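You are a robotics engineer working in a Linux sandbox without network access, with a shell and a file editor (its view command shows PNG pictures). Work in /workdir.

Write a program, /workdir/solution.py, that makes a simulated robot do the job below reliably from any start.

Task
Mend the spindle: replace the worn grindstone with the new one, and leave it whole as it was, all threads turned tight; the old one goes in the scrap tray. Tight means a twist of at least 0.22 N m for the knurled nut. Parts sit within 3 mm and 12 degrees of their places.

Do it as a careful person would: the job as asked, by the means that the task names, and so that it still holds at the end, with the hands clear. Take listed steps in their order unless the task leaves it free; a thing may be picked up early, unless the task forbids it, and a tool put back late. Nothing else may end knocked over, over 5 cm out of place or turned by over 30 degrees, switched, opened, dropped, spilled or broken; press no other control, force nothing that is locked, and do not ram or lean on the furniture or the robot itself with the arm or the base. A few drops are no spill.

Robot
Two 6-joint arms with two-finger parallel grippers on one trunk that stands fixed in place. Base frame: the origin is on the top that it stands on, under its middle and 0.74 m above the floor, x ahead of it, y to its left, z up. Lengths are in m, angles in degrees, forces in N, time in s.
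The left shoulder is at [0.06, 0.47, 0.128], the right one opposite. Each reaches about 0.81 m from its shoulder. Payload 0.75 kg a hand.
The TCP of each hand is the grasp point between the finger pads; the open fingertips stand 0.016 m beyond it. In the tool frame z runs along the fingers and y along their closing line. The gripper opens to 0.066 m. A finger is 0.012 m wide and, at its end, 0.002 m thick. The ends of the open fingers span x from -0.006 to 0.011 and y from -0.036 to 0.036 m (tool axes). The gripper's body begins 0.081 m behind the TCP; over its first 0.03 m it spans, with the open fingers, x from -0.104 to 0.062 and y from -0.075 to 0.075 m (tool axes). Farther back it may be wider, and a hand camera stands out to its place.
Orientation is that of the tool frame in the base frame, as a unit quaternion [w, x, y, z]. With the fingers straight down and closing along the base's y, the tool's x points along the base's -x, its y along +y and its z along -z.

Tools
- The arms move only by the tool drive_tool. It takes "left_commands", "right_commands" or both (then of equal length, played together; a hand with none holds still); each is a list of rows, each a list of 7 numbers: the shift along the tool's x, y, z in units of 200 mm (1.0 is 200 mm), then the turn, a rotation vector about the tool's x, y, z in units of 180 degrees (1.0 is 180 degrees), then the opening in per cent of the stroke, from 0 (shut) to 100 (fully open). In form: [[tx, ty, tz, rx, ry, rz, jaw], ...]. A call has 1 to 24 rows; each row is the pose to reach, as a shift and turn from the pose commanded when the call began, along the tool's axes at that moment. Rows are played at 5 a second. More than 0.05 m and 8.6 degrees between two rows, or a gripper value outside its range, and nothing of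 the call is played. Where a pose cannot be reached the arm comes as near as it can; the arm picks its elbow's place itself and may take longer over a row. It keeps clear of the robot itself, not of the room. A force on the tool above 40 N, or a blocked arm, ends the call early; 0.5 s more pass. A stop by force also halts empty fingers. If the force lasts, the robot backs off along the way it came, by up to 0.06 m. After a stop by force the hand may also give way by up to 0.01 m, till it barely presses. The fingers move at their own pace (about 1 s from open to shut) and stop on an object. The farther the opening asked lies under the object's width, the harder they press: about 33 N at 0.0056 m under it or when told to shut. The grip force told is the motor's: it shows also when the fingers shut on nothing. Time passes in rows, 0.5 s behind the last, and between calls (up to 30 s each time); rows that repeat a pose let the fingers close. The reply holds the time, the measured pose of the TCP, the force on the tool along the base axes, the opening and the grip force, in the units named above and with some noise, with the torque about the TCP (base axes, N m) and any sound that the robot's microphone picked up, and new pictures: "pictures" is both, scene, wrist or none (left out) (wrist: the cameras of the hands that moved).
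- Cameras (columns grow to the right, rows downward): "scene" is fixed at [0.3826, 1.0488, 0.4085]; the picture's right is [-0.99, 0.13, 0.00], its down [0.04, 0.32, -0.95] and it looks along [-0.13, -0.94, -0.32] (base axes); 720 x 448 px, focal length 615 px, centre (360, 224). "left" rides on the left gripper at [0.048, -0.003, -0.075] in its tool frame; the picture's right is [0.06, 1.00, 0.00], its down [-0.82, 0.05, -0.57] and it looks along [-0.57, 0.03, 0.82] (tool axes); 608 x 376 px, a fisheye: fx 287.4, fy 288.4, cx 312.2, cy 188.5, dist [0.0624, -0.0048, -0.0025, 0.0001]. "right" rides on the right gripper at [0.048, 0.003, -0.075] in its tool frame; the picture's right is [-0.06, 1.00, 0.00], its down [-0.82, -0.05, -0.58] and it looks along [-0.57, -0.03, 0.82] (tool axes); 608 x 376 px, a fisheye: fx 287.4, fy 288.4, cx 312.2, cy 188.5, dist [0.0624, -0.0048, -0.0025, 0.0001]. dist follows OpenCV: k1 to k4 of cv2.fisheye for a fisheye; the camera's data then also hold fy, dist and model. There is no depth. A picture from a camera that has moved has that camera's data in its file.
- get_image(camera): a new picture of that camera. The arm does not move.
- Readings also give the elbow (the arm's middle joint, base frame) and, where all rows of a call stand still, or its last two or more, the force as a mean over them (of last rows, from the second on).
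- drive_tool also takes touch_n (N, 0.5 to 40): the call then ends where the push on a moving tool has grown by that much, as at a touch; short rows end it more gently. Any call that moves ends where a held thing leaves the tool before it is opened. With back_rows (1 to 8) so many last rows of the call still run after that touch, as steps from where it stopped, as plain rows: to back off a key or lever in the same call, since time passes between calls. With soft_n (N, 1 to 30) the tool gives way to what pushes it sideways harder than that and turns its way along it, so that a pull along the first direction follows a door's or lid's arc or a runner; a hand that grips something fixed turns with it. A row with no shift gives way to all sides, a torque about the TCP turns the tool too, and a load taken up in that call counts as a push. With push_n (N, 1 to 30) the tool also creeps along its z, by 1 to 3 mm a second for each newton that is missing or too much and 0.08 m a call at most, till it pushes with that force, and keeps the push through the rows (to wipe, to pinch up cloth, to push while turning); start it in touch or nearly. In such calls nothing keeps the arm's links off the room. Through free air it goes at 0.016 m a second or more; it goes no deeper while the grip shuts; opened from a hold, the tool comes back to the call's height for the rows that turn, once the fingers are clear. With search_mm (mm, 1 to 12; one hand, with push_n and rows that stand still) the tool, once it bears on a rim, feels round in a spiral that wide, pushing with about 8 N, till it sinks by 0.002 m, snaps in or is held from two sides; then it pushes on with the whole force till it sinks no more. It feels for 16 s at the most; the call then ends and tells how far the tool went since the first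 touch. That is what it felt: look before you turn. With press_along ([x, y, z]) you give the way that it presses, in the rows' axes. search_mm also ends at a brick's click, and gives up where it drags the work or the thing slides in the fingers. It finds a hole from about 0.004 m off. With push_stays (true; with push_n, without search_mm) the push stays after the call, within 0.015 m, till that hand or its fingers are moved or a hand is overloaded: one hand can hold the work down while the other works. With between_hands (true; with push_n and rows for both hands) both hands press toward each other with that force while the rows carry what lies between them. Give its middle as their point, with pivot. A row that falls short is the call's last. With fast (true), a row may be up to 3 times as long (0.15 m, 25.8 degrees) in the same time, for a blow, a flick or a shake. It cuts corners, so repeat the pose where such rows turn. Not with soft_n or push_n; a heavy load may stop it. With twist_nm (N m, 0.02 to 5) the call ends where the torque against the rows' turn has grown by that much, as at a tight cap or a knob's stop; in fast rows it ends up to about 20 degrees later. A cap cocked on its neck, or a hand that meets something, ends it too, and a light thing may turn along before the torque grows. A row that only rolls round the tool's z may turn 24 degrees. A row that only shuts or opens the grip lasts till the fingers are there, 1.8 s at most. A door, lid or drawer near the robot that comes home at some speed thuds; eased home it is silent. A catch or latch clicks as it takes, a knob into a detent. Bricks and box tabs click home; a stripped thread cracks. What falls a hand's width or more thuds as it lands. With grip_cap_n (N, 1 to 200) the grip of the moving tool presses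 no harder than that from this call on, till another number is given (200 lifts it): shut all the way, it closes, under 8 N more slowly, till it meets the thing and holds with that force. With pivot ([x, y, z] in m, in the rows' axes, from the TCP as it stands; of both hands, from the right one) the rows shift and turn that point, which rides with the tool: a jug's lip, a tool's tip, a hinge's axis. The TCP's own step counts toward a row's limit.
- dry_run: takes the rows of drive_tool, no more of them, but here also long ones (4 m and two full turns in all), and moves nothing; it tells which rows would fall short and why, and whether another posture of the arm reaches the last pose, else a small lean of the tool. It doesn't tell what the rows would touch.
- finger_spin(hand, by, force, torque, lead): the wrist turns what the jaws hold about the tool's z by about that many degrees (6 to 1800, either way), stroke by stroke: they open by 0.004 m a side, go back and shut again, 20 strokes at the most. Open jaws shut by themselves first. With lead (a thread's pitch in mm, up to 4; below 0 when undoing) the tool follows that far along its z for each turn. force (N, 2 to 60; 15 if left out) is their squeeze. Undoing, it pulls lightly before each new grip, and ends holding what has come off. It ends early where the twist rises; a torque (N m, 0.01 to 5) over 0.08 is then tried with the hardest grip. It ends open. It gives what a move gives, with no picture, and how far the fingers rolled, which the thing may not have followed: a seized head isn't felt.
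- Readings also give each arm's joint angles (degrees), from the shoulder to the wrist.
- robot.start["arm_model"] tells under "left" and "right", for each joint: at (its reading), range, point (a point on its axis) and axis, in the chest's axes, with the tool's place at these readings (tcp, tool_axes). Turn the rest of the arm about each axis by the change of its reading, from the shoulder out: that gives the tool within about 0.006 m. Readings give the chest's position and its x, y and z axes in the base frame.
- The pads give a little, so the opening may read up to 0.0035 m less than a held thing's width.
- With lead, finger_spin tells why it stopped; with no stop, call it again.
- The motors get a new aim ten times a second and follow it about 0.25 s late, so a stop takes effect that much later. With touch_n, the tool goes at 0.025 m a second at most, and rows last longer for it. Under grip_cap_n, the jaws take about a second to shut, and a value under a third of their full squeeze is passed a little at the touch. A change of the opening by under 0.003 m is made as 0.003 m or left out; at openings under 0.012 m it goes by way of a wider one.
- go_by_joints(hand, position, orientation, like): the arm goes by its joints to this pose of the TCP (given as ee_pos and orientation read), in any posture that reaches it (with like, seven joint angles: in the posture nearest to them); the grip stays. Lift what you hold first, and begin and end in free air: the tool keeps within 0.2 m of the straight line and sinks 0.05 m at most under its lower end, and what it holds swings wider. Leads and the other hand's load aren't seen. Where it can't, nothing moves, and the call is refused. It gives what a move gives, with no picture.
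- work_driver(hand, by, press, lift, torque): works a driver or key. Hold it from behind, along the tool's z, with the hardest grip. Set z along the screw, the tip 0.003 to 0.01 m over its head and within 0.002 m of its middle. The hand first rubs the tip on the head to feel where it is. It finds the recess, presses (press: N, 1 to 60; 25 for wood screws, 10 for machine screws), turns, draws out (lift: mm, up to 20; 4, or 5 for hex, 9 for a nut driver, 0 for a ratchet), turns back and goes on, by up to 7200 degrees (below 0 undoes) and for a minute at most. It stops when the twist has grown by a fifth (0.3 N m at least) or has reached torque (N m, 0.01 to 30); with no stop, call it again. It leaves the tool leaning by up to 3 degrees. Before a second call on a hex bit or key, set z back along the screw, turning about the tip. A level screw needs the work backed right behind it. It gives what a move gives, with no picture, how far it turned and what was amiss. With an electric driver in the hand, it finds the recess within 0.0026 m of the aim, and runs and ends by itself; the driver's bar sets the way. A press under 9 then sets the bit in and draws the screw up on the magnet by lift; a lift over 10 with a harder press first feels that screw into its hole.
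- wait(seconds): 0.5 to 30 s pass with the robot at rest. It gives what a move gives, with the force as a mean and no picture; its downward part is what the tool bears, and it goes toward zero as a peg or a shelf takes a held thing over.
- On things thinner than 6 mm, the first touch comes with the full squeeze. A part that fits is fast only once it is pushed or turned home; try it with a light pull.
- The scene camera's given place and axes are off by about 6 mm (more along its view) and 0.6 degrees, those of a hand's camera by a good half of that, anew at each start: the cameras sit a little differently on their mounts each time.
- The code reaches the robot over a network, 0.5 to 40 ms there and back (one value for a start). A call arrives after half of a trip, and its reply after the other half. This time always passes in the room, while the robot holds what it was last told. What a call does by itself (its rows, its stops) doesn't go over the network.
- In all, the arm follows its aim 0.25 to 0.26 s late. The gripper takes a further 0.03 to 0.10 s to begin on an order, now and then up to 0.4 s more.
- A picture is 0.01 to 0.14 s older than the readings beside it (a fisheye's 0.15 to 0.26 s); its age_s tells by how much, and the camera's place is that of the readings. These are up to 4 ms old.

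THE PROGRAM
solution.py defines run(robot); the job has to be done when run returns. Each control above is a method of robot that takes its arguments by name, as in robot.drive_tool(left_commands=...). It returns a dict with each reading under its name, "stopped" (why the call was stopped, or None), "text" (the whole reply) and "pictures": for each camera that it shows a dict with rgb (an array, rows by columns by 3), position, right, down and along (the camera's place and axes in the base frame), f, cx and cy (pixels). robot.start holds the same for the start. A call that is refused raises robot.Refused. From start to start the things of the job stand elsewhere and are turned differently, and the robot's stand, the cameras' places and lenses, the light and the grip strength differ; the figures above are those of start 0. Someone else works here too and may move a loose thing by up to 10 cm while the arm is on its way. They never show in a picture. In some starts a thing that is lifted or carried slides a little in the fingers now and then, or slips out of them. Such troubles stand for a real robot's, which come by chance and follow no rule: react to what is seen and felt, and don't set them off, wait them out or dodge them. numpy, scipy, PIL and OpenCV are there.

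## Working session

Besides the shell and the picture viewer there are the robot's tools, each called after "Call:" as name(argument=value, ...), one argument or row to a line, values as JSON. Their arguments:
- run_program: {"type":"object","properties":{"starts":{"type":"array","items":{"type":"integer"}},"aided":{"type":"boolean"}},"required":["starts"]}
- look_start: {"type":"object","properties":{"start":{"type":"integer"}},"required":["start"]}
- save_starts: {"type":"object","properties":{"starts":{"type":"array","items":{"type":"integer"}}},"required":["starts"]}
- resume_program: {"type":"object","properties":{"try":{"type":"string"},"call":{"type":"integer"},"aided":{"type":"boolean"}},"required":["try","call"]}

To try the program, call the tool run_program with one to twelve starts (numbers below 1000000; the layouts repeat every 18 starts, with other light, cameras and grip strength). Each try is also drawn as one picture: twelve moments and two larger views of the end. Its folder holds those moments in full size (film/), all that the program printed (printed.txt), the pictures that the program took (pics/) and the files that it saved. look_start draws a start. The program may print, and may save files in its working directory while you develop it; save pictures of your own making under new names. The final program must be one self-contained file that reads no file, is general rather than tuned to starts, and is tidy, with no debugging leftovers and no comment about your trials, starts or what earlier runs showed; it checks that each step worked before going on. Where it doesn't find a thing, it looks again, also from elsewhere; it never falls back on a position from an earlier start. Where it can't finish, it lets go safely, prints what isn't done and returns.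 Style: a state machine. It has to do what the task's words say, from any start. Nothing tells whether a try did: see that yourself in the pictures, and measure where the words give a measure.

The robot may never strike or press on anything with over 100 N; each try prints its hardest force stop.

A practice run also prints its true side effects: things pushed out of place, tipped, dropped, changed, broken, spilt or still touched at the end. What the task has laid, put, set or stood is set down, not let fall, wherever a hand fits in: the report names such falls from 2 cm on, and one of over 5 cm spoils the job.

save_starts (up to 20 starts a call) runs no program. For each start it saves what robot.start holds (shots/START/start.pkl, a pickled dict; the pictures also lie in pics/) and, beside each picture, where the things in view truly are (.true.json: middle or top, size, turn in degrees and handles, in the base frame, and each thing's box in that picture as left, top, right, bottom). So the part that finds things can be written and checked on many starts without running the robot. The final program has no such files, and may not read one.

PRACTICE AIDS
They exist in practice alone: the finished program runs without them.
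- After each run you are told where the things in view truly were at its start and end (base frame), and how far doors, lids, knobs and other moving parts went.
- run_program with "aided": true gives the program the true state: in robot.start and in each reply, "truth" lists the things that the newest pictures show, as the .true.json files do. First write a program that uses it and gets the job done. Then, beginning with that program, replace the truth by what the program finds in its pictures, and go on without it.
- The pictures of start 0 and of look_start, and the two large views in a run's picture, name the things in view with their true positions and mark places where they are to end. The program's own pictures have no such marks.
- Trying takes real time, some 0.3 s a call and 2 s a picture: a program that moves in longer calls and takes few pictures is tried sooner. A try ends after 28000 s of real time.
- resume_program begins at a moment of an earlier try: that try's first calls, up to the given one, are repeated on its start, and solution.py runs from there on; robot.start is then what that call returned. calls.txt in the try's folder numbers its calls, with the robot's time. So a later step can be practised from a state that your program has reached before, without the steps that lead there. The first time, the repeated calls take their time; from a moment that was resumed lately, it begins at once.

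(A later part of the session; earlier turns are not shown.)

```bash
cd /workdir; wc -l dev/src/*.py; cat dev/build.sh; cat dev/src/f_job.py
```

```text
  157 dev/src/a_geometry.py
  186 dev/src/b_photo.py
  495 dev/src/c_things.py
  277 dev/src/d_arm.py
  214 dev/src/e_room.py
  740 dev/src/f_job.py
 2069 total
#!/bin/bash
# build.sh            -> final solution.py
# build.sh dev [file] -> with the logging wrapper (and an optional experiment that redefines run)
cd /workdir
cat dev/src/*.py > solution.py
if [ "$1" = dev ]; then cat $2 dev/wrap.py >> solution.py; fi
python3 -m py_compile solution.py && rm -rf __pycache__ && wc -l solution.py


# ---------------------------------------------------------------------------------------- job

PITCH = 0.00175
THREAD_LENGTH = 0.01            # how far above its seat the nut leaves the thread
TIGHT, FIRM = 0.28, 0.35        # N m as read: what is enough, and what is aimed for
SNAP_FORCE = 35.0               # the hardest press on the guard, N
SETBACKS = 6                    # so often a state may fail
ROUNDS = 6                      # so often a part may be taken up within one step
SURVEY = (([0.38, 0.37, 0.32], -15, 0), ([0.27, 0.25, 0.32], -20, 0), ([0.2, 0.2, 0.36], 35, 30),
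          ([0.15, 0.2, 0.32], -15, 18), ([0.2, 0.3, 0.32], -70, 12))    # left TCP, yaw and lean
SIGHTS = np.array([[-0.04, 0, 0.18], [-0.055, 0, 0.24], [-0.065, 0, 0.28]])     # in the tool frame
SIGHTS_PAST_LOAD = np.array([[-0.01, side * 0.15, z] for side in (-1, 1) for z in (0.17, 0.22)])


class State(Enum):
    SURVEY = 'find the spindle, the tray and the new stone'
    GAUGE = 'measure where they stand'
    GUARD_OFF = 'take off the guard'
    NUT_OFF = 'unscrew the nut'
    FLANGE_OFF = 'take off the flange'
    WORN_OUT = 'put the worn stone in the scrap tray'
    NEW_IN = 'fit the new stone'
    FLANGE_ON = 'fit the flange'
    NUT_ON = 'start the nut on its thread'
    NUT_DOWN = 'run the nut down'
    NUT_TIGHT = 'tighten the nut'
    GUARD_ON = 'fit the guard'
    CHECK = 'check that all is in place'
    DONE = 'done'


def cheapest(costs):
    """Index of the least of an array of costs."""
    if not np.isfinite(costs).any():
        raise Setback('no pose within reach is clear of the things around')
    return np.unravel_index(np.argmin(costs), np.shape(costs))


class Job:
    """The state machine.  Each state is a method, which may name a state to go back to."""

    def __init__(self, robot):
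        self.robot = robot
        self.arms = [Arm(robot, 'left'), Arm(robot, 'right')]
        self.parts = spindle_parts()
        self.worn, self.flange, self.nut, self.guard, self.new = self.parts
        self.room = Room(self.arms, self.parts)
        self.worker = self.arms[0]      # the arm that is nearer to the spindle
        self.gauged = []                # the arms whose joint offsets have been learnt
        self.views = []                 # (arm, photo) of the survey
        self.stroke = (0, 0)            # the yaws between which the hand turns the nut
        self.nut_lean = 0
        self.setbacks = dict.fromkeys(State, 0)
        self.state = State.SURVEY

    def run(self):
        order = list(State)
        while self.state is not State.DONE and self.setbacks[self.state] < SETBACKS:
            state = self.state
            try:
                self.state = getattr(self, state.name.lower())() or order[order.index(state) + 1]
            except (Setback, self.robot.Refused) as trouble:
                print(f'Trouble while trying to {state.value}: {trouble}')
                self.attempt(self.recover)
            self.setbacks[state] += order.index(self.state) <= order.index(state)
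        if self.state is not State.DONE:
            print('Not done:', '; '.join(s.value for s in order[order.index(self.state):-1]))
        self.leave()

    def attempt(self, action, *arguments):
        try:
            action(*arguments)
        except (Setback, self.robot.Refused) as trouble:
            print(f'Trouble: {trouble}')

    def recover(self):
        """Note what has been dropped, and free the hands that carry nothing."""
        for arm in self.arms:
            if arm.load:
                arm.set_fingers(0)
                if not arm.grips(arm.load):
                    part, arm.load = arm.load, None
                    part.place, part.tumble = 'lost', None
                    part.foot = arm.load_pose()[:3, 3] * [1, 1, 0]
            if not arm.load and arm.opening < FULL_OPENING:
                arm.set_fingers(FULL_OPENING)

    def leave(self):
        """Set down whatever is held, and take both hands out of the way."""
        self.attempt(self.recover)
        for arm in self.arms:
            if arm.load:
                self.attempt(self.park, arm, 'table')
            if arm.load:
                self.attempt(arm.lower, raised(arm.pose(), -arm.load_pose()[2, 3] - 0.01))
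                self.attempt(self.let_go, arm, 'table')
        for arm in self.arms:
            self.attempt(self.retire, arm)

    # ------------------------------------------------------------------------------- states

    def survey(self):
        self.views = []
        shift = 0.02 * (self.setbacks[State.SURVEY] + self.setbacks[State.GAUGE])
        for arm in self.arms:
            pictures = []
            for (x, y, z), yaw, lean in SURVEY:
                point = [x + shift, (y + shift * np.sin(130 * shift)) * arm.sign, z]
                self.go(arm, hand_pose(point, (yaw + 300 * shift) * arm.sign, lean))
                pictures.append(arm.picture())
            arm.fit_mount(pictures)
            self.views += [(arm, arm.photo_of(picture)) for picture in pictures]
        for part, height in ((self.guard, PLATE_TOP), (self.new, 0)):
            guesses = [guess for _, photo in self.views for guess in part_guesses(
                photo, part, photo.pose[:3, 3] * [1, 1, 0] + [0.05, 0, height], 0.4, 1)]
            scores, feet = [score for score, _ in guesses], [pose[:3, 3] for _, pose in guesses]
            if max(scores, default=0) < 0.2:
                raise Setback(f'the {part.name} was not seen')
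            support = [np.dot(scores, distance(feet, foot) < 0.04) for foot in feet]
            part.foot = feet[np.argmax(np.add(support, scores))]
        self.new.place = 'table'
        self.place_tray([photo for _, photo in self.views], [0.3, 0], 0.55)

    def gauge(self):
        room, guard = self.room, self.guard
        self.worker = min(self.arms, key=lambda arm: distance(arm.shoulder, guard.foot))
        helper = next(arm for arm in self.arms if arm is not self.worker)
        calibration, looks = Calibration(self.arms, guard), []
        for arm, slant in ((helper, 25), (self.worker, 30), (self.worker, 12)):
            point, side = guard.foot + 0.05 * UP, 70 * self.setbacks[State.GAUGE] + arm.sign * 110
            if arm is helper and self.look_costs(arm, point, slant, side)[1].min() > 5:
                continue
            photo = self.look_at(arm, point, slant, side)
            if calibration.learn(arm, photo, guard.foot):
                guard.foot = calibration.spindle()[:3, 3] + PLATE_TOP * UP
                looks = looks or [v for v in self.views if calibration.learn(*v, guard.foot)]
                looks.append((arm, photo))
            elif arm is self.worker:
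                print('The spindle does not show clearly')
                return State.SURVEY if self.setbacks[State.GAUGE] % 2 else State.GAUGE
        self.gauged = list(calibration.last_joints)
        axis, yaw = calibration.spindle()[:3, 3], heading(calibration.spindle()[:3, 0])
        fits = sum(guard_fit(arm.place_photo(photo), guard, axis + PLATE_TOP * UP, [yaw, yaw + 180])
                   for arm, photo in looks)
        guard.yaw = wrapped(yaw + 180 * np.argmax(fits))
        room.spindle = upright(axis, guard.yaw)
        for part in room.stack():
            part.foot = room.seat(part)
        photos = [arm.place_photo(photo) for arm, photo in self.views + looks[-1:]
                  if arm in self.gauged]
        self.place_tray(photos, room.tray[:2, 3], 0.09)
        known = [block.hull(0.012) for block in room.blocks()]
        room.place_leaflet(find_leaflet(photos, axis, known))
        points = grid(np.arange(0, 0.6, 0.005), span(0.5, 0.005))
        bare = blur(bare_table(photos, axis, points), 4) > 0.96
        room.spots = points[::4, ::4][bare[::4, ::4]]
        self.choose_stroke()

    def guard_off(self):
        self.take_off(self.guard)

    def nut_off(self):
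        nut = self.nut
        self.seek_lost()
        if nut.place == 'spindle':
            self.unscrew()
        self.take_off(nut)

    def flange_off(self):
        self.take_off(self.flange)

    def worn_out(self):
        if self.worn.place != 'tray':
            self.let_go(self.bring(self.worn, 'tray'), 'tray')
        self.check_tray()

    def new_in(self):
        self.put_on(self.new)

    def flange_on(self):
        self.put_on(self.flange)

    def nut_on(self):
        arm, nut = self.worker, self.nut
        self.seek_lost()
        if nut.place == 'spindle':
            self.grip_nut(self.stroke[1])
        else:
            self.bring(nut, 'spindle')
            nut.foot = arm.load_pose()[:3, 3]
        self.roll_nut(max(self.stroke[0] - self.stroke[1], -200), twist_nm=0.2)
        if arm.comes_up(10):
            arm.load, nut.place = nut, 'hand'
            arm.move(0.02, pace=0.01)
            raise Setback('the nut has not caught the thread')
        arm.load, nut.place = None, 'spindle'

    def nut_down(self):
        for _ in range(self.most_strokes()):
            near_seat = self.nut_rise() < 0.0015 + PITCH * (self.stroke[1] - self.stroke[0]) / 360
            pace = ROW_TURN if near_seat else self.nut_pace()
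            if self.turn_nut(*self.stroke[::-1], turn=pace, twist_nm=0.2):
                if self.nut_rise() < 0.003:
                    return State.NUT_TIGHT
                break
        print('The nut does not come to its seat, and is taken off for a new start')
        self.unscrew()
        return State.NUT_ON

    def nut_tight(self):
        arm, nut, tries = self.worker, self.nut, self.setbacks[State.NUT_TIGHT]
        self.grip_nut(self.stroke[1] - 10 * tries)      # the pads hold better on some knurls
        twist = arm.wring(FIRM)
        arm.set_fingers(nut.opening)
        if twist < SNUG:
            return State.NUT_DOWN
        if twist < (FIRM if tries < 3 else TIGHT):
            raise Setback(f'the nut took only {twist:.2f} N m')
        arm.move(nut.bite + 0.025, pace=0.012)

    def guard_on(self):
        self.put_on(self.guard)

    def check(self):
        guard, spindle = self.guard, self.room.spindle
        self.face_guard()
        turned = abs(wrapped(guard.yaw - heading(spindle[:3, 0])))
        if distance(guard.foot, spindle[:3, 3]) > 0.006 or turned > 12 or guard.tumbled:
            print('The guard does not sit in its place')
            self.take(guard, 'spindle')
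            return State.GUARD_ON

    # ------------------------------------------------------------------------------ looking

    def go(self, arm, pose):
        for other in self.arms:
            if other is not arm:
                self.retire(other)
        self.room.travel(arm, pose)

    def retire(self, arm):
        if np.linalg.norm((arm.pose() - arm.rest_pose)[:3, 3]) > 0.07:
            self.room.travel(arm, arm.rest_pose)

    def look_costs(self, arm, point, slant=0, side=None):
        """Tool poses that show a point, best from `slant` degrees toward the heading `side`."""
        sights = SIGHTS_PAST_LOAD if arm.load else SIGHTS
        poses = hand_pose(point, YAWS, np.c_[np.arange(-30, 41, 10)], sights[:, None, None])
        eye = (poses @ arm.mount)[..., :3, 3] - point
        askew = np.degrees(np.arctan2(distance(eye, [0, 0]), eye[..., 2])) - slant
        costs = self.room.cost(arm, poses) + (askew / 20) ** 2 + 2 * np.linalg.norm(eye, axis=-1)
        costs += angle_between(poses, arm.pose()) / 200
        sight = point + np.multiply.outer(np.linspace(0.15, 0.7, 6), eye)
        costs += 2 * (self.room.gaps(sight).min(axis=0) < 0.01)
        if side is not None:
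            costs += (wrapped(heading(eye) - side) / 50) ** 2
        return poses, costs

    def viewer(self, point):
        """The arm that best sees a point."""
        return min(self.arms, key=lambda arm: self.look_costs(arm, point)[1].min()
                   + distance(arm.pose()[:3, 3], point))

    def look_at(self, arm, point, slant=0, side=None):
        """Take a photo of a point, with the given arm or else with the one that sees it best."""
        arm = arm or self.viewer(point)
        if not arm.load and arm.opening < FULL_OPENING:
            arm.set_fingers(FULL_OPENING)
        poses, costs = self.look_costs(arm, point, slant, side)
        self.go(arm, poses[cheapest(costs)])
        return self.check_hold(arm, arm.load) if arm.load else arm.photo()

    def spot(self, photo, part, near, reach):
        """Look for a part in a photo, and note where it stands.  Returns whether it is there."""
        others = [other.foot for other in self.parts
                  if other is not part and other.place in ('table', 'tray')]
        for score, pose in part_guesses(photo, part, near, reach):
            if score > part.faintest and all(distance(pose[:3, 3], foot) > 0.02 for foot in others):
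                pose, quality = fit_part(photo, part, pose, spread(0.1, [0.002, 0.002, 0.003]))
                if quality > 0.52:
                    part.foot = pose[:3, 3]
                    return True
        return False

    def track(self, photo, part):
        """Measure anew where a part is that cannot be far off.  Returns whether it is there."""
        if part.tumbled:
            pose, quality, _ = fit_lying([photo], part, part.pose, spread([1.5, 1.5, 0.1], 0.004), 20)
            if quality > 0.42:
                part.tumble, part.foot = pose, pose[:3, 3]
            return quality > 0.42
        pose, quality = fit_part(photo, part, part.pose, spread(0.1, 0.002), search=12)
        if quality > 0.3:
            part.foot = pose[:3, 3]
        return quality > 0.3

    def seek_lost(self):
        for part in self.parts:
            if part.place == 'lost':
                self.seek(part)

    def seek(self, part):
        """Find a part that is not where it was: look there, then farther and farther around."""
        last, seat = part.middle * [1, 1, 0], self.room.seat(part)
        if distance(last, seat) < 0.09 and (part.colour or not part.tried):
            part.place = 'spindle'
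            part.put(upright(seat + THREAD_LENGTH * UP * (part is self.nut), part.yaw))
            if self.track(self.look_at(self.worker, part.foot + part.height * UP, 15), part):
                return
        part.place, examined = 'lost', []
        rings = [circle(r, 0, count)[:, :3] for r, count in ((0, 1), (0.15, 5), (0.3, 9))]
        for point in last + np.vstack(rings):
            if min(self.look_costs(arm, point)[1].min() for arm in self.arms) > 12:
< truncated lines 331-442 >
... the cost of reaching its goal with that grip."""
        costs = np.zeros((len(LEANS), len(YAWS)))
        if goal == 'tray':
            costs = self.grip_costs(arm, part, self.room.tray[:3, 3] + TRAY_FLOOR * UP)
        elif goal == 'spindle':
            turn = heading(part.home[:3, 0]) - part.yaw if part is self.guard else 0
            poses = part.grip(self.room.seat(part), YAWS + turn, np.c_[LEANS])
            costs = self.fitting_costs(arm, part, poses)
        return costs if part is self.guard else np.tile(costs.min(axis=1)[:, None], len(YAWS))

    def choose_stroke(self):
        """Decide at which lean, and between which yaws, the hand is to turn the nut."""
        costs, steps = self.grip_costs(self.worker, self.nut, self.nut.foot), np.arange(5, 29)
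        strokes = [np.mean([np.roll(costs, -k, axis=1) for k in range(n + 1)], axis=0) + 20 / n
                   for n in steps]
        length, lean, yaw = cheapest(np.array(strokes))
        self.stroke, self.nut_lean = (YAWS[yaw], YAWS[yaw] + 10 * steps[length]), LEANS[lean]

    def choose_grip(self, part, goal):
        """The arm and the tool pose with which to take a part."""
        arms, uses = ([self.worker], 2) if part.place == 'spindle' else (self.arms, 1)
        if not part.tumbled:
            grips = part.grip(part.foot, YAWS, np.c_[LEANS])
            costs = [np.minimum(self.onward_costs(arm, part, goal), part.relay_cost)
                     + uses * self.grip_costs(arm, part, part.foot) for arm in arms]
        else:
            grips = part.tumbled_grips()
            costs = [self.room.righting_cost(arm, part, grips) for arm in arms]
        failed = sum(angle_between(grips, grip) < 25 for grip in part.tried)
        arm, lean, yaw = cheapest(np.array(costs) + 1.5 * failed ** 2)
        return arms[arm], grips[lean, yaw]

    def choose_spot(self, arm, goal):
        """The pose in which to park the load, so that it can be taken on to its goal."""
        room, part = self.room, arm.load
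        spots = room.spots[room.gaps(room.spots) > part.radius + 0.025]
        spots = spots[distance(spots, part.foot) > 0.04 * (part.foot[2] < 0.01)]
        costs = 4 * distance(spots, room.spindle[:3, 3])
        for other in self.parts:
            if other is not part and other.place != 'lost':
                wanted = 0.18 if self.guard in (part, other) else 0.1
                costs += 15 * np.maximum(wanted - distance(spots, other.foot), 0)
        costs += 15 * np.maximum(0.1 + 0.7 * part.height - distance(spots, room.tray[:3, 3]), 0)
        onward = {each: self.onward_costs(each, part, goal).min(axis=1) for each in self.arms}
        onward = {each: later for each, later in onward.items() if np.isfinite(later).any()}
        stance = upright(np.zeros(3), part.yaw)
        if part.tumbled:
            stances, stance_costs = releases(part, arm.hold)
            stance = stances[cheapest(stance_costs)]
        best, unavoidable = (np.inf, None), min(map(min, onward.values()), default=np.inf) + 1
        for k in np.argsort(costs):
            if costs[k] + unavoidable >= best[0]:
                break
            poses = upright(spots[k], YAWS) @ stance
            tools = poses @ inverse(arm.hold)
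            here = room.handling_cost(arm, part, tools, spots[k]) + costs[k]
            here += angle_between(tools, arm.pose()) / 300
            if here.min() < best[0]:
                here += min((self.grip_costs(each, part, spots[k]).min(axis=1) + later).min()
                            for each, later in onward.items())
                best = min(best, (here.min(), poses[np.argmin(here)]), key=lambda found: found[0])
        if best[1] is None:
            raise Setback(f'there is no place to set the {part.name} down')
        return best[1]

    # ----------------------------------------------------------------------------- handling

    def take_off(self, part):
        """Lift a part off the spindle and leave it standing on the table."""
        for _ in range(ROUNDS):
            self.seek_lost()
            aside = distance(part.foot, self.room.seat(part)) > 0.08 + part.radius
            if part.place == 'table' and aside and not part.tumbled:
                return
            self.park(self.take(part, 'table'), 'spindle')
        raise Setback(f'the {part.name} does not stay standing')

    def put_on(self, part):
        """Fit a part to the spindle, and see that it has stayed there."""
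        self.seek_lost()
        if part.place != 'spindle' or part is self.guard:
            arm = self.bring(part, 'spindle')
            self.let_go(arm, 'spindle')
            if self.track(arm.photo(), part):
                return
        self.seek(part)
        if part.place != 'spindle':
            raise Setback(f'the {part.name} has not stayed on the spindle')

    def take(self, part, goal):
        """Get a part into a hand, wherever it is.  Returns the arm that has it."""
        for _ in range(ROUNDS):
            if part.place == 'hand':
                return next(arm for arm in self.arms if arm.load is part)
            self.seek_lost()
            if part is self.guard and part.home is not None:
                self.face_guard()
            try:
                arm, grip = self.choose_grip(part, goal)
            except Setback:
                if part is self.guard or distance(part.middle, self.guard.middle) > 0.2:
                    raise
                self.park(self.take(self.guard, 'table'), 'spindle')
                continue
            part.tried += (grip,)
            if self.take_hold(arm, part, grip):
                self.note_home(arm, self.new if part is self.worn else part)
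                rise = CLEAR_HEIGHT - part.foot[2] if part.place == 'spindle' else 0.03
                arm.load, part.place, part.tried = part, 'hand', ()
                arm.move(rise + part.height * part.tumbled, pace=0.012)
                if part.tumbled:
                    self.check_hold(arm, part)
        raise Setback(f'the {part.name} keeps getting away')

    def note_home(self, arm, part):
        """Remember where the thing in the hand sits, as the place that a part is to go to."""
        if part.home is None:
            part.home, part.stance = arm.load_pose(), arm.pose()

    def take_hold(self, arm, part, grip):
        """Close the fingers on a part.  Returns False if it turns out to lie elsewhere."""
        lying = part.tumbled
        if part is not self.guard and not lying:
            part.yaw = heading(-grip[:3, 0])
        start, in_part = part.foot, inverse(part.pose) @ grip
        if lying:
            arm.set_fingers(FULL_OPENING)
        self.go(arm, part.approach(grip))
        for reach in (0.12, 0.03, 0.03, 0.03):
            before, photo = part.foot, arm.photo()
            loose = part.place != 'spindle' and not lying
            if not (loose and self.spot(photo, part, before, reach) or self.track(photo, part)):
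                part.place = 'lost'
            grip = part.pose @ in_part
            if (part.place == 'lost' or distance(part.foot, start) > 0.025
                    or arm.leeway(arm.joints_for(grip)) < 0.5):
                return False
            if reach < 0.1 and distance(part.foot, before) < 0.0015:
                break
            arm.opening = FULL_OPENING if lying else part.opening
            arm.settle(part.over(grip))
        if not any(not arm.lower(grip, push) or arm.height() - grip[2, 3] < 0.0025
                   for push in (5, 7)):
            raise Setback(f'the fingers do not get round the {part.name}')
        arm.set_fingers(0)
        if not arm.grips(part):
            part.place = 'lost'
            return False
        arm.hold = inverse(arm.pose()) @ part.pose
        self.check_hold(arm, part)
        return True

    def bring(self, part, goal):
        """Carry a part till it bears on its goal.  Returns the arm, which still holds it."""
        for _ in range(ROUNDS):
            arm = self.take(part, goal)
            if not part.tumbled:
                if self.fit_on(arm) if goal == 'spindle' else self.lay_in_tray(arm):
                    return arm
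                part.relays += 1
            self.park(arm, goal)
            if part.relays > 1:
                part.place = 'lost'
        raise Setback(f'no hand gets the {part.name} to the {goal}')

    def fit_on(self, arm):
        """Lower the load onto the spindle.  Returns False if it needs another grip for that."""
        part = arm.load
        turns = [0] if part is self.guard else np.arange(-180, 180, 3)
        homes = part.home @ upright(np.zeros(3), turns)
        costs = self.fitting_costs(arm, part, homes @ inverse(arm.hold))
        if costs.min() > part.relay_cost + 1:
            return False
        home = homes[cheapest(costs)]
        for shift in np.r_[np.zeros((1, 3)), circle(0.0018, 0, 5)[:, :3]]:
            self.go(arm, raised(home, CLEAR_HEIGHT - part.seat) @ inverse(arm.hold))
            self.check_hold(arm, part)
            if self.slide_on(arm, upright(shift) @ home @ inverse(arm.hold)):
                return True
            arm.move(CLEAR_HEIGHT - arm.load_pose()[2, 3], pace=0.012)
        return False

    def slide_on(self, arm, seated):
        """Take the load down the shaft to the tool pose `seated`.  Returns if it got there."""
        part = arm.load
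        arm.settle(raised(seated, SHAFT_TOP - part.seat + (0.008 if part is self.guard else 0.005)))
        end = raised(seated, THREAD_LENGTH if part is self.nut else 0)
        for push in (5, 7, 7, 7):
            if not arm.lower(raised(end, -0.012), push):
                return False
            if arm.height() - end[2, 3] < 0.004:
                return part is not self.guard or arm.press(end, SNAP_FORCE) or not arm.comes_up(10)
            if push > 5:
                if part is self.guard or not arm.feel_for_hole():
                    return False
                end[:2, 3] = arm.pose()[:2, 3]
        return False

    def lay_in_tray(self, arm):
        """Lower the load into the tray.  Returns False if it needs another grip for that."""
        room = self.room
        for _ in range(5):
            foot = room.tray[:3, 3] + TRAY_FLOOR * UP
            poses = upright(foot, YAWS)
            costs = room.handling_cost(arm, arm.load, poses @ inverse(arm.hold), foot)
            if costs.min() > arm.load.relay_cost + 1:
                return False
            pose = poses[cheapest(costs)]
            seen, share = find_tray(self.hover(arm, pose), foot, 0.12)
            if share < 0.25:
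                self.place_tray([self.look_at(arm, foot)], foot, 0.2)
            elif distance(seen[:3, 3], foot) > 0.012:
                room.tray = seen
            else:
                self.set_down(arm, pose)
                return True
        raise Setback('the tray is not under the hand')

    def park(self, arm, goal):
        part = arm.load
        for _ in range(3):
            pose, hold = self.choose_spot(arm, goal), arm.hold
            self.hover(arm, pose)
            if angle_between(hold, arm.hold) < 8:
                break
        self.set_down(arm, pose)
        if part is self.flange and part.topple < tilt_of(pose) < 120:
            arm.drag(-pose[:3, 2])
        self.let_go(arm, 'table')

    def hover(self, arm, pose):
        """Bring the load just over a pose.  Returns a photo from there."""
        self.go(arm, raised(pose, 0.028) @ inverse(arm.hold))
        return self.check_hold(arm, arm.load)

    def set_down(self, arm, pose):
        """Lower the load till it stands."""
        standing = pose @ inverse(arm.hold)
        if not any(arm.lower(raised(standing, -0.018), push)
                   and arm.height() - standing[2, 3] < 0.011 for push in (5, 7)):
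            arm.load.foot = pose[:3, 3]
            raise Setback(f'the {arm.load.name} does not come to stand')

    def let_go(self, arm, place):
        part, place = arm.load, 'lost' if arm.load.tumbled else place
        part.put(arm.load_pose())
        arm.set_fingers(min(max(part.opening, arm.read('width') + 0.01), FULL_OPENING))
        arm.load, part.place, part.tumble = None, place, None
        arm.move(part.bite + 0.025, pace=0.012)

    # ------------------------------------------------------------------------------ the nut

    def most_strokes(self):
        return int(1.6 * 360 * THREAD_LENGTH / PITCH / (self.stroke[1] - self.stroke[0]))

    def nut_pace(self):
        return max(ROW_TURN, 18 - abs(self.nut_lean))

    def hand_yaw(self):
        middle = np.mean(self.stroke)
        return middle + wrapped(heading(-self.worker.pose()[:3, 0]) - middle)

    def nut_rise(self):
        return self.nut.foot[2] - self.nut.home[2, 3]

    def grip_nut(self, yaw):
        """Bring the open fingers round the nut at a yaw, centre them and close them."""
        arm, nut = self.worker, self.nut
        around = nut.grip(nut.foot, self.hand_yaw(), self.nut_lean)
        if np.linalg.norm((arm.pose() - around)[:3, 3]) > 0.008:
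            found = self.take_hold(arm, nut, nut.grip(nut.foot, yaw, self.nut_lean))
        else:
            arm.set_fingers(nut.opening)
            arm.move(0, yaw - self.hand_yaw(), nut.foot, turn=self.nut_pace(), rest=1)
            found = self.track(arm.photo(), nut)
            grip = nut.grip(nut.foot, yaw, self.nut_lean)
            for _ in range(3):
                if np.linalg.norm((arm.pose() - grip)[:3, 3]) > 0.0014:
                    arm.steer(grip)
            arm.set_fingers(0)
            arm.hold = inverse(arm.pose()) @ upright(nut.foot, yaw)
        if not found or not arm.grips(nut):
            nut.place = 'spindle'
            raise Setback('the fingers have not closed on the nut')

    def roll_nut(self, degrees, **options):
        """Turn the gripped nut along its thread.  Returns whether the twist ended the turn."""
        arm, start = self.worker, self.hand_yaw()
        options.setdefault('turn', self.nut_pace())
        stopped = arm.move(PITCH * degrees / 360, degrees, self.nut.foot, **options)
        self.nut.foot = self.nut.foot + PITCH * (self.hand_yaw() - start) / 360 * UP
        return stopped

    def turn_nut(self, start, end, **options):
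        self.grip_nut(start)
        return self.roll_nut(end - start, **options)

    def unscrew(self):
        """Turn the nut till it comes off, and lift it."""
        arm, nut = self.worker, self.nut
        if nut.home is None:
            self.grip_nut(self.stroke[1])
            self.note_home(arm, nut)
        for _ in range(self.most_strokes()):
            self.turn_nut(*self.stroke)
            if self.nut_rise() > 0.7 * THREAD_LENGTH and arm.comes_up(12):
                arm.load, nut.place = nut, 'hand'
                arm.move(0.02, pace=0.01)
                return
        raise Setback('the nut does not come off')


def run(robot):
    Job(robot).run()
```

```bash
cd /workdir; sed -n 328,445p dev/src/f_job.py
```

```text
        """Mask the parts in a photo that might be taken for the one that is sought."""
        for other in self.parts:
            if other is not part and other.place not in ('hand', 'lost') and part.flat:
                mask_part(photo, other, other.pose)
        return photo

    def examine(self, part, point):
        """Learn from two sides how a part lies near a point.  Returns whether it is there."""
        axis = self.room.spindle[:3, 3]
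        arm, side = self.viewer(point), heading(point - axis)
        if self.look_costs(arm, point)[1].min() > 12:
            return False
        photos = [self.without_others(self.look_at(arm, point, 28, side + turn), part)
                  for turn in (-60, 60)]
        levels = (0, part.seat) if distance(point, axis) < 0.07 else (0,)
        fits = [fit for z in levels for fit in find_lying(photos, part, np.r_[point[:2], z], 0.05)]
        pose, quality, proof = max(fits, key=lambda fit: fit[2], default=(None, 0, 0))
        leaflet = self.room.leaflet     # its drawings are like the parts, the tray like the nut
        doubtful = part is self.nut or (leaflet and leaflet.gap(*pose[:3, 3]) < 0.01)
        if quality < (0.73 if doubtful else 0.58) or proof < 50:
            return False
        part.put(max(pose, part.grounded(pose), key=lambda each: each[2, 3]))
        threaded = not part.tumbled and distance(part.foot, axis) < 0.012
        part.place = 'spindle' if threaded else 'table'
        return True

    def place_tray(self, photos, near, reach):
        pose, share = max((find_tray(photo, near, reach) for photo in photos), key=lambda f: f[1])
        if share < 0.5:
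            raise Setback('the tray was not seen')
        self.room.tray = pose

    def face_guard(self):
        """Look at the guard's open side, to learn where it stands and how it is turned."""
        guard, yaws = self.guard, np.arange(-180, 180)
        for turn in (50, -50, 130, -130, 0):
            if guard.tumbled:
                return
            photo = self.look_at(None, guard.foot + 0.05 * UP, 32, guard.yaw - 90 + turn)
            if not self.spot(photo, guard, guard.foot, 0.12):
                self.seek(guard)
                continue
            fits = guard_fit(photo, guard, guard.foot, yaws)
            best = np.argmax(fits)
            if fits[best] - fits[abs(wrapped(yaws - yaws[best])) > 15].max() > 1.5:
                guard.yaw = yaws[best]
                return
        raise Setback('the open side of the guard does not show')

    def check_hold(self, arm, part):
        """Measure how a part sits between the fingers.  Returns the photo, the part masked."""
        photo, pose, quality = arm.photo(), arm.load_pose(), 1
        if part.tumbled:
            swings = tipped(np.zeros(3), 0, [0] if part.flat else span(72, 8))
            fits = [fit_lying([photo], part, guess, spread([3, 3, 0.1], 0.003))
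                    for guess in arm.pose() @ swings @ arm.hold]
            seen, clarity, _ = max(fits, key=lambda fit: fit[2])
            pose = seen if clarity > 0.55 else pose
        else:
            pose, quality = fit_part(photo, part, pose, spread(0.1, 0.003), search=14)
            seen, better = fit_part(photo, part, pose, spread([4, 4, 0.1], 0.003), search=8)
            glaring = better > quality + 0.1 and angle_between(seen, pose) > 8
            if glaring or (part in (self.guard, self.new) and better > quality - 0.03):
                pose, quality = seen, better
        if quality < 0.3 or not arm.grips(part):
            raise Setback(f'the {part.name} does not sit well in the hand')
        arm.hold = inverse(arm.pose()) @ pose
        mask_part(photo, part, pose)
        return photo

    def check_tray(self):
        """See that the worn stone lies in the tray."""
        room, worn = self.room, self.worn
        photo = self.look_at(None, worn.foot)
        if not self.spot(photo, worn, worn.foot, 0.12):
            self.seek(worn)
            photo = self.look_at(None, worn.foot)
        mask_part(photo, worn, worn.pose)
        self.place_tray([photo], room.tray[:2, 3], 0.15)
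        inside = abs(inverse(room.tray) @ worn.pose)[:2, 3] < TRAY_HALF - worn.radius + 0.008
        worn.place = 'tray' if inside.all() and not worn.tumbled else 'table'
        if worn.place != 'tray':
            raise Setback('the worn stone does not lie in the tray')

    # ----------------------------------------------------------------------------- planning

    def grip_costs(self, arm, part, foot):
        """The cost of each grip on a part at a place, indexed [lean, yaw]."""
        return self.room.handling_cost(arm, part, part.grip(foot, YAWS, np.c_[LEANS]), foot)

    def fitting_costs(self, arm, part, poses):
        """The cost of tool poses for fitting a part.

        The arm's errors cancel where it goes on from the stance in which its seat was seen."""
        costs = self.room.handling_cost(arm, part, poses, self.room.seat(part))
        possible = np.isfinite(costs) & (arm is self.worker)
        return np.where(possible, (angle_between(poses, part.stance) / 4.5) ** 2, np.inf)

    def onward_costs(self, arm, part, goal):
        """For each grip on a part as it stands, the cost of reaching its goal with that grip."""
        costs = np.zeros((len(LEANS), len(YAWS)))
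        if goal == 'tray':
            costs = self.grip_costs(arm, part, self.room.tray[:3, 3] + TRAY_FLOOR * UP)
        elif goal == 'spindle':
            turn = heading(part.home[:3, 0]) - part.yaw if part is self.guard else 0
            poses = part.grip(self.room.seat(part), YAWS + turn, np.c_[LEANS])
            costs = self.fitting_costs(arm, part, poses)
        return costs if part is self.guard else np.tile(costs.min(axis=1)[:, None], len(YAWS))

    def choose_stroke(self):
        """Decide at which lean, and between which yaws, the hand is to turn the nut."""
        costs, steps = self.grip_costs(self.worker, self.nut, self.nut.foot), np.arange(5, 29)
        strokes = [np.mean([np.roll(costs, -k, axis=1) for k in range(n + 1)], axis=0) + 20 / n
                   for n in steps]
        length, lean, yaw = cheapest(np.array(strokes))
        self.stroke, self.nut_lean = (YAWS[yaw], YAWS[yaw] + 10 * steps[length]), LEANS[lean]

    def choose_grip(self, part, goal):
```

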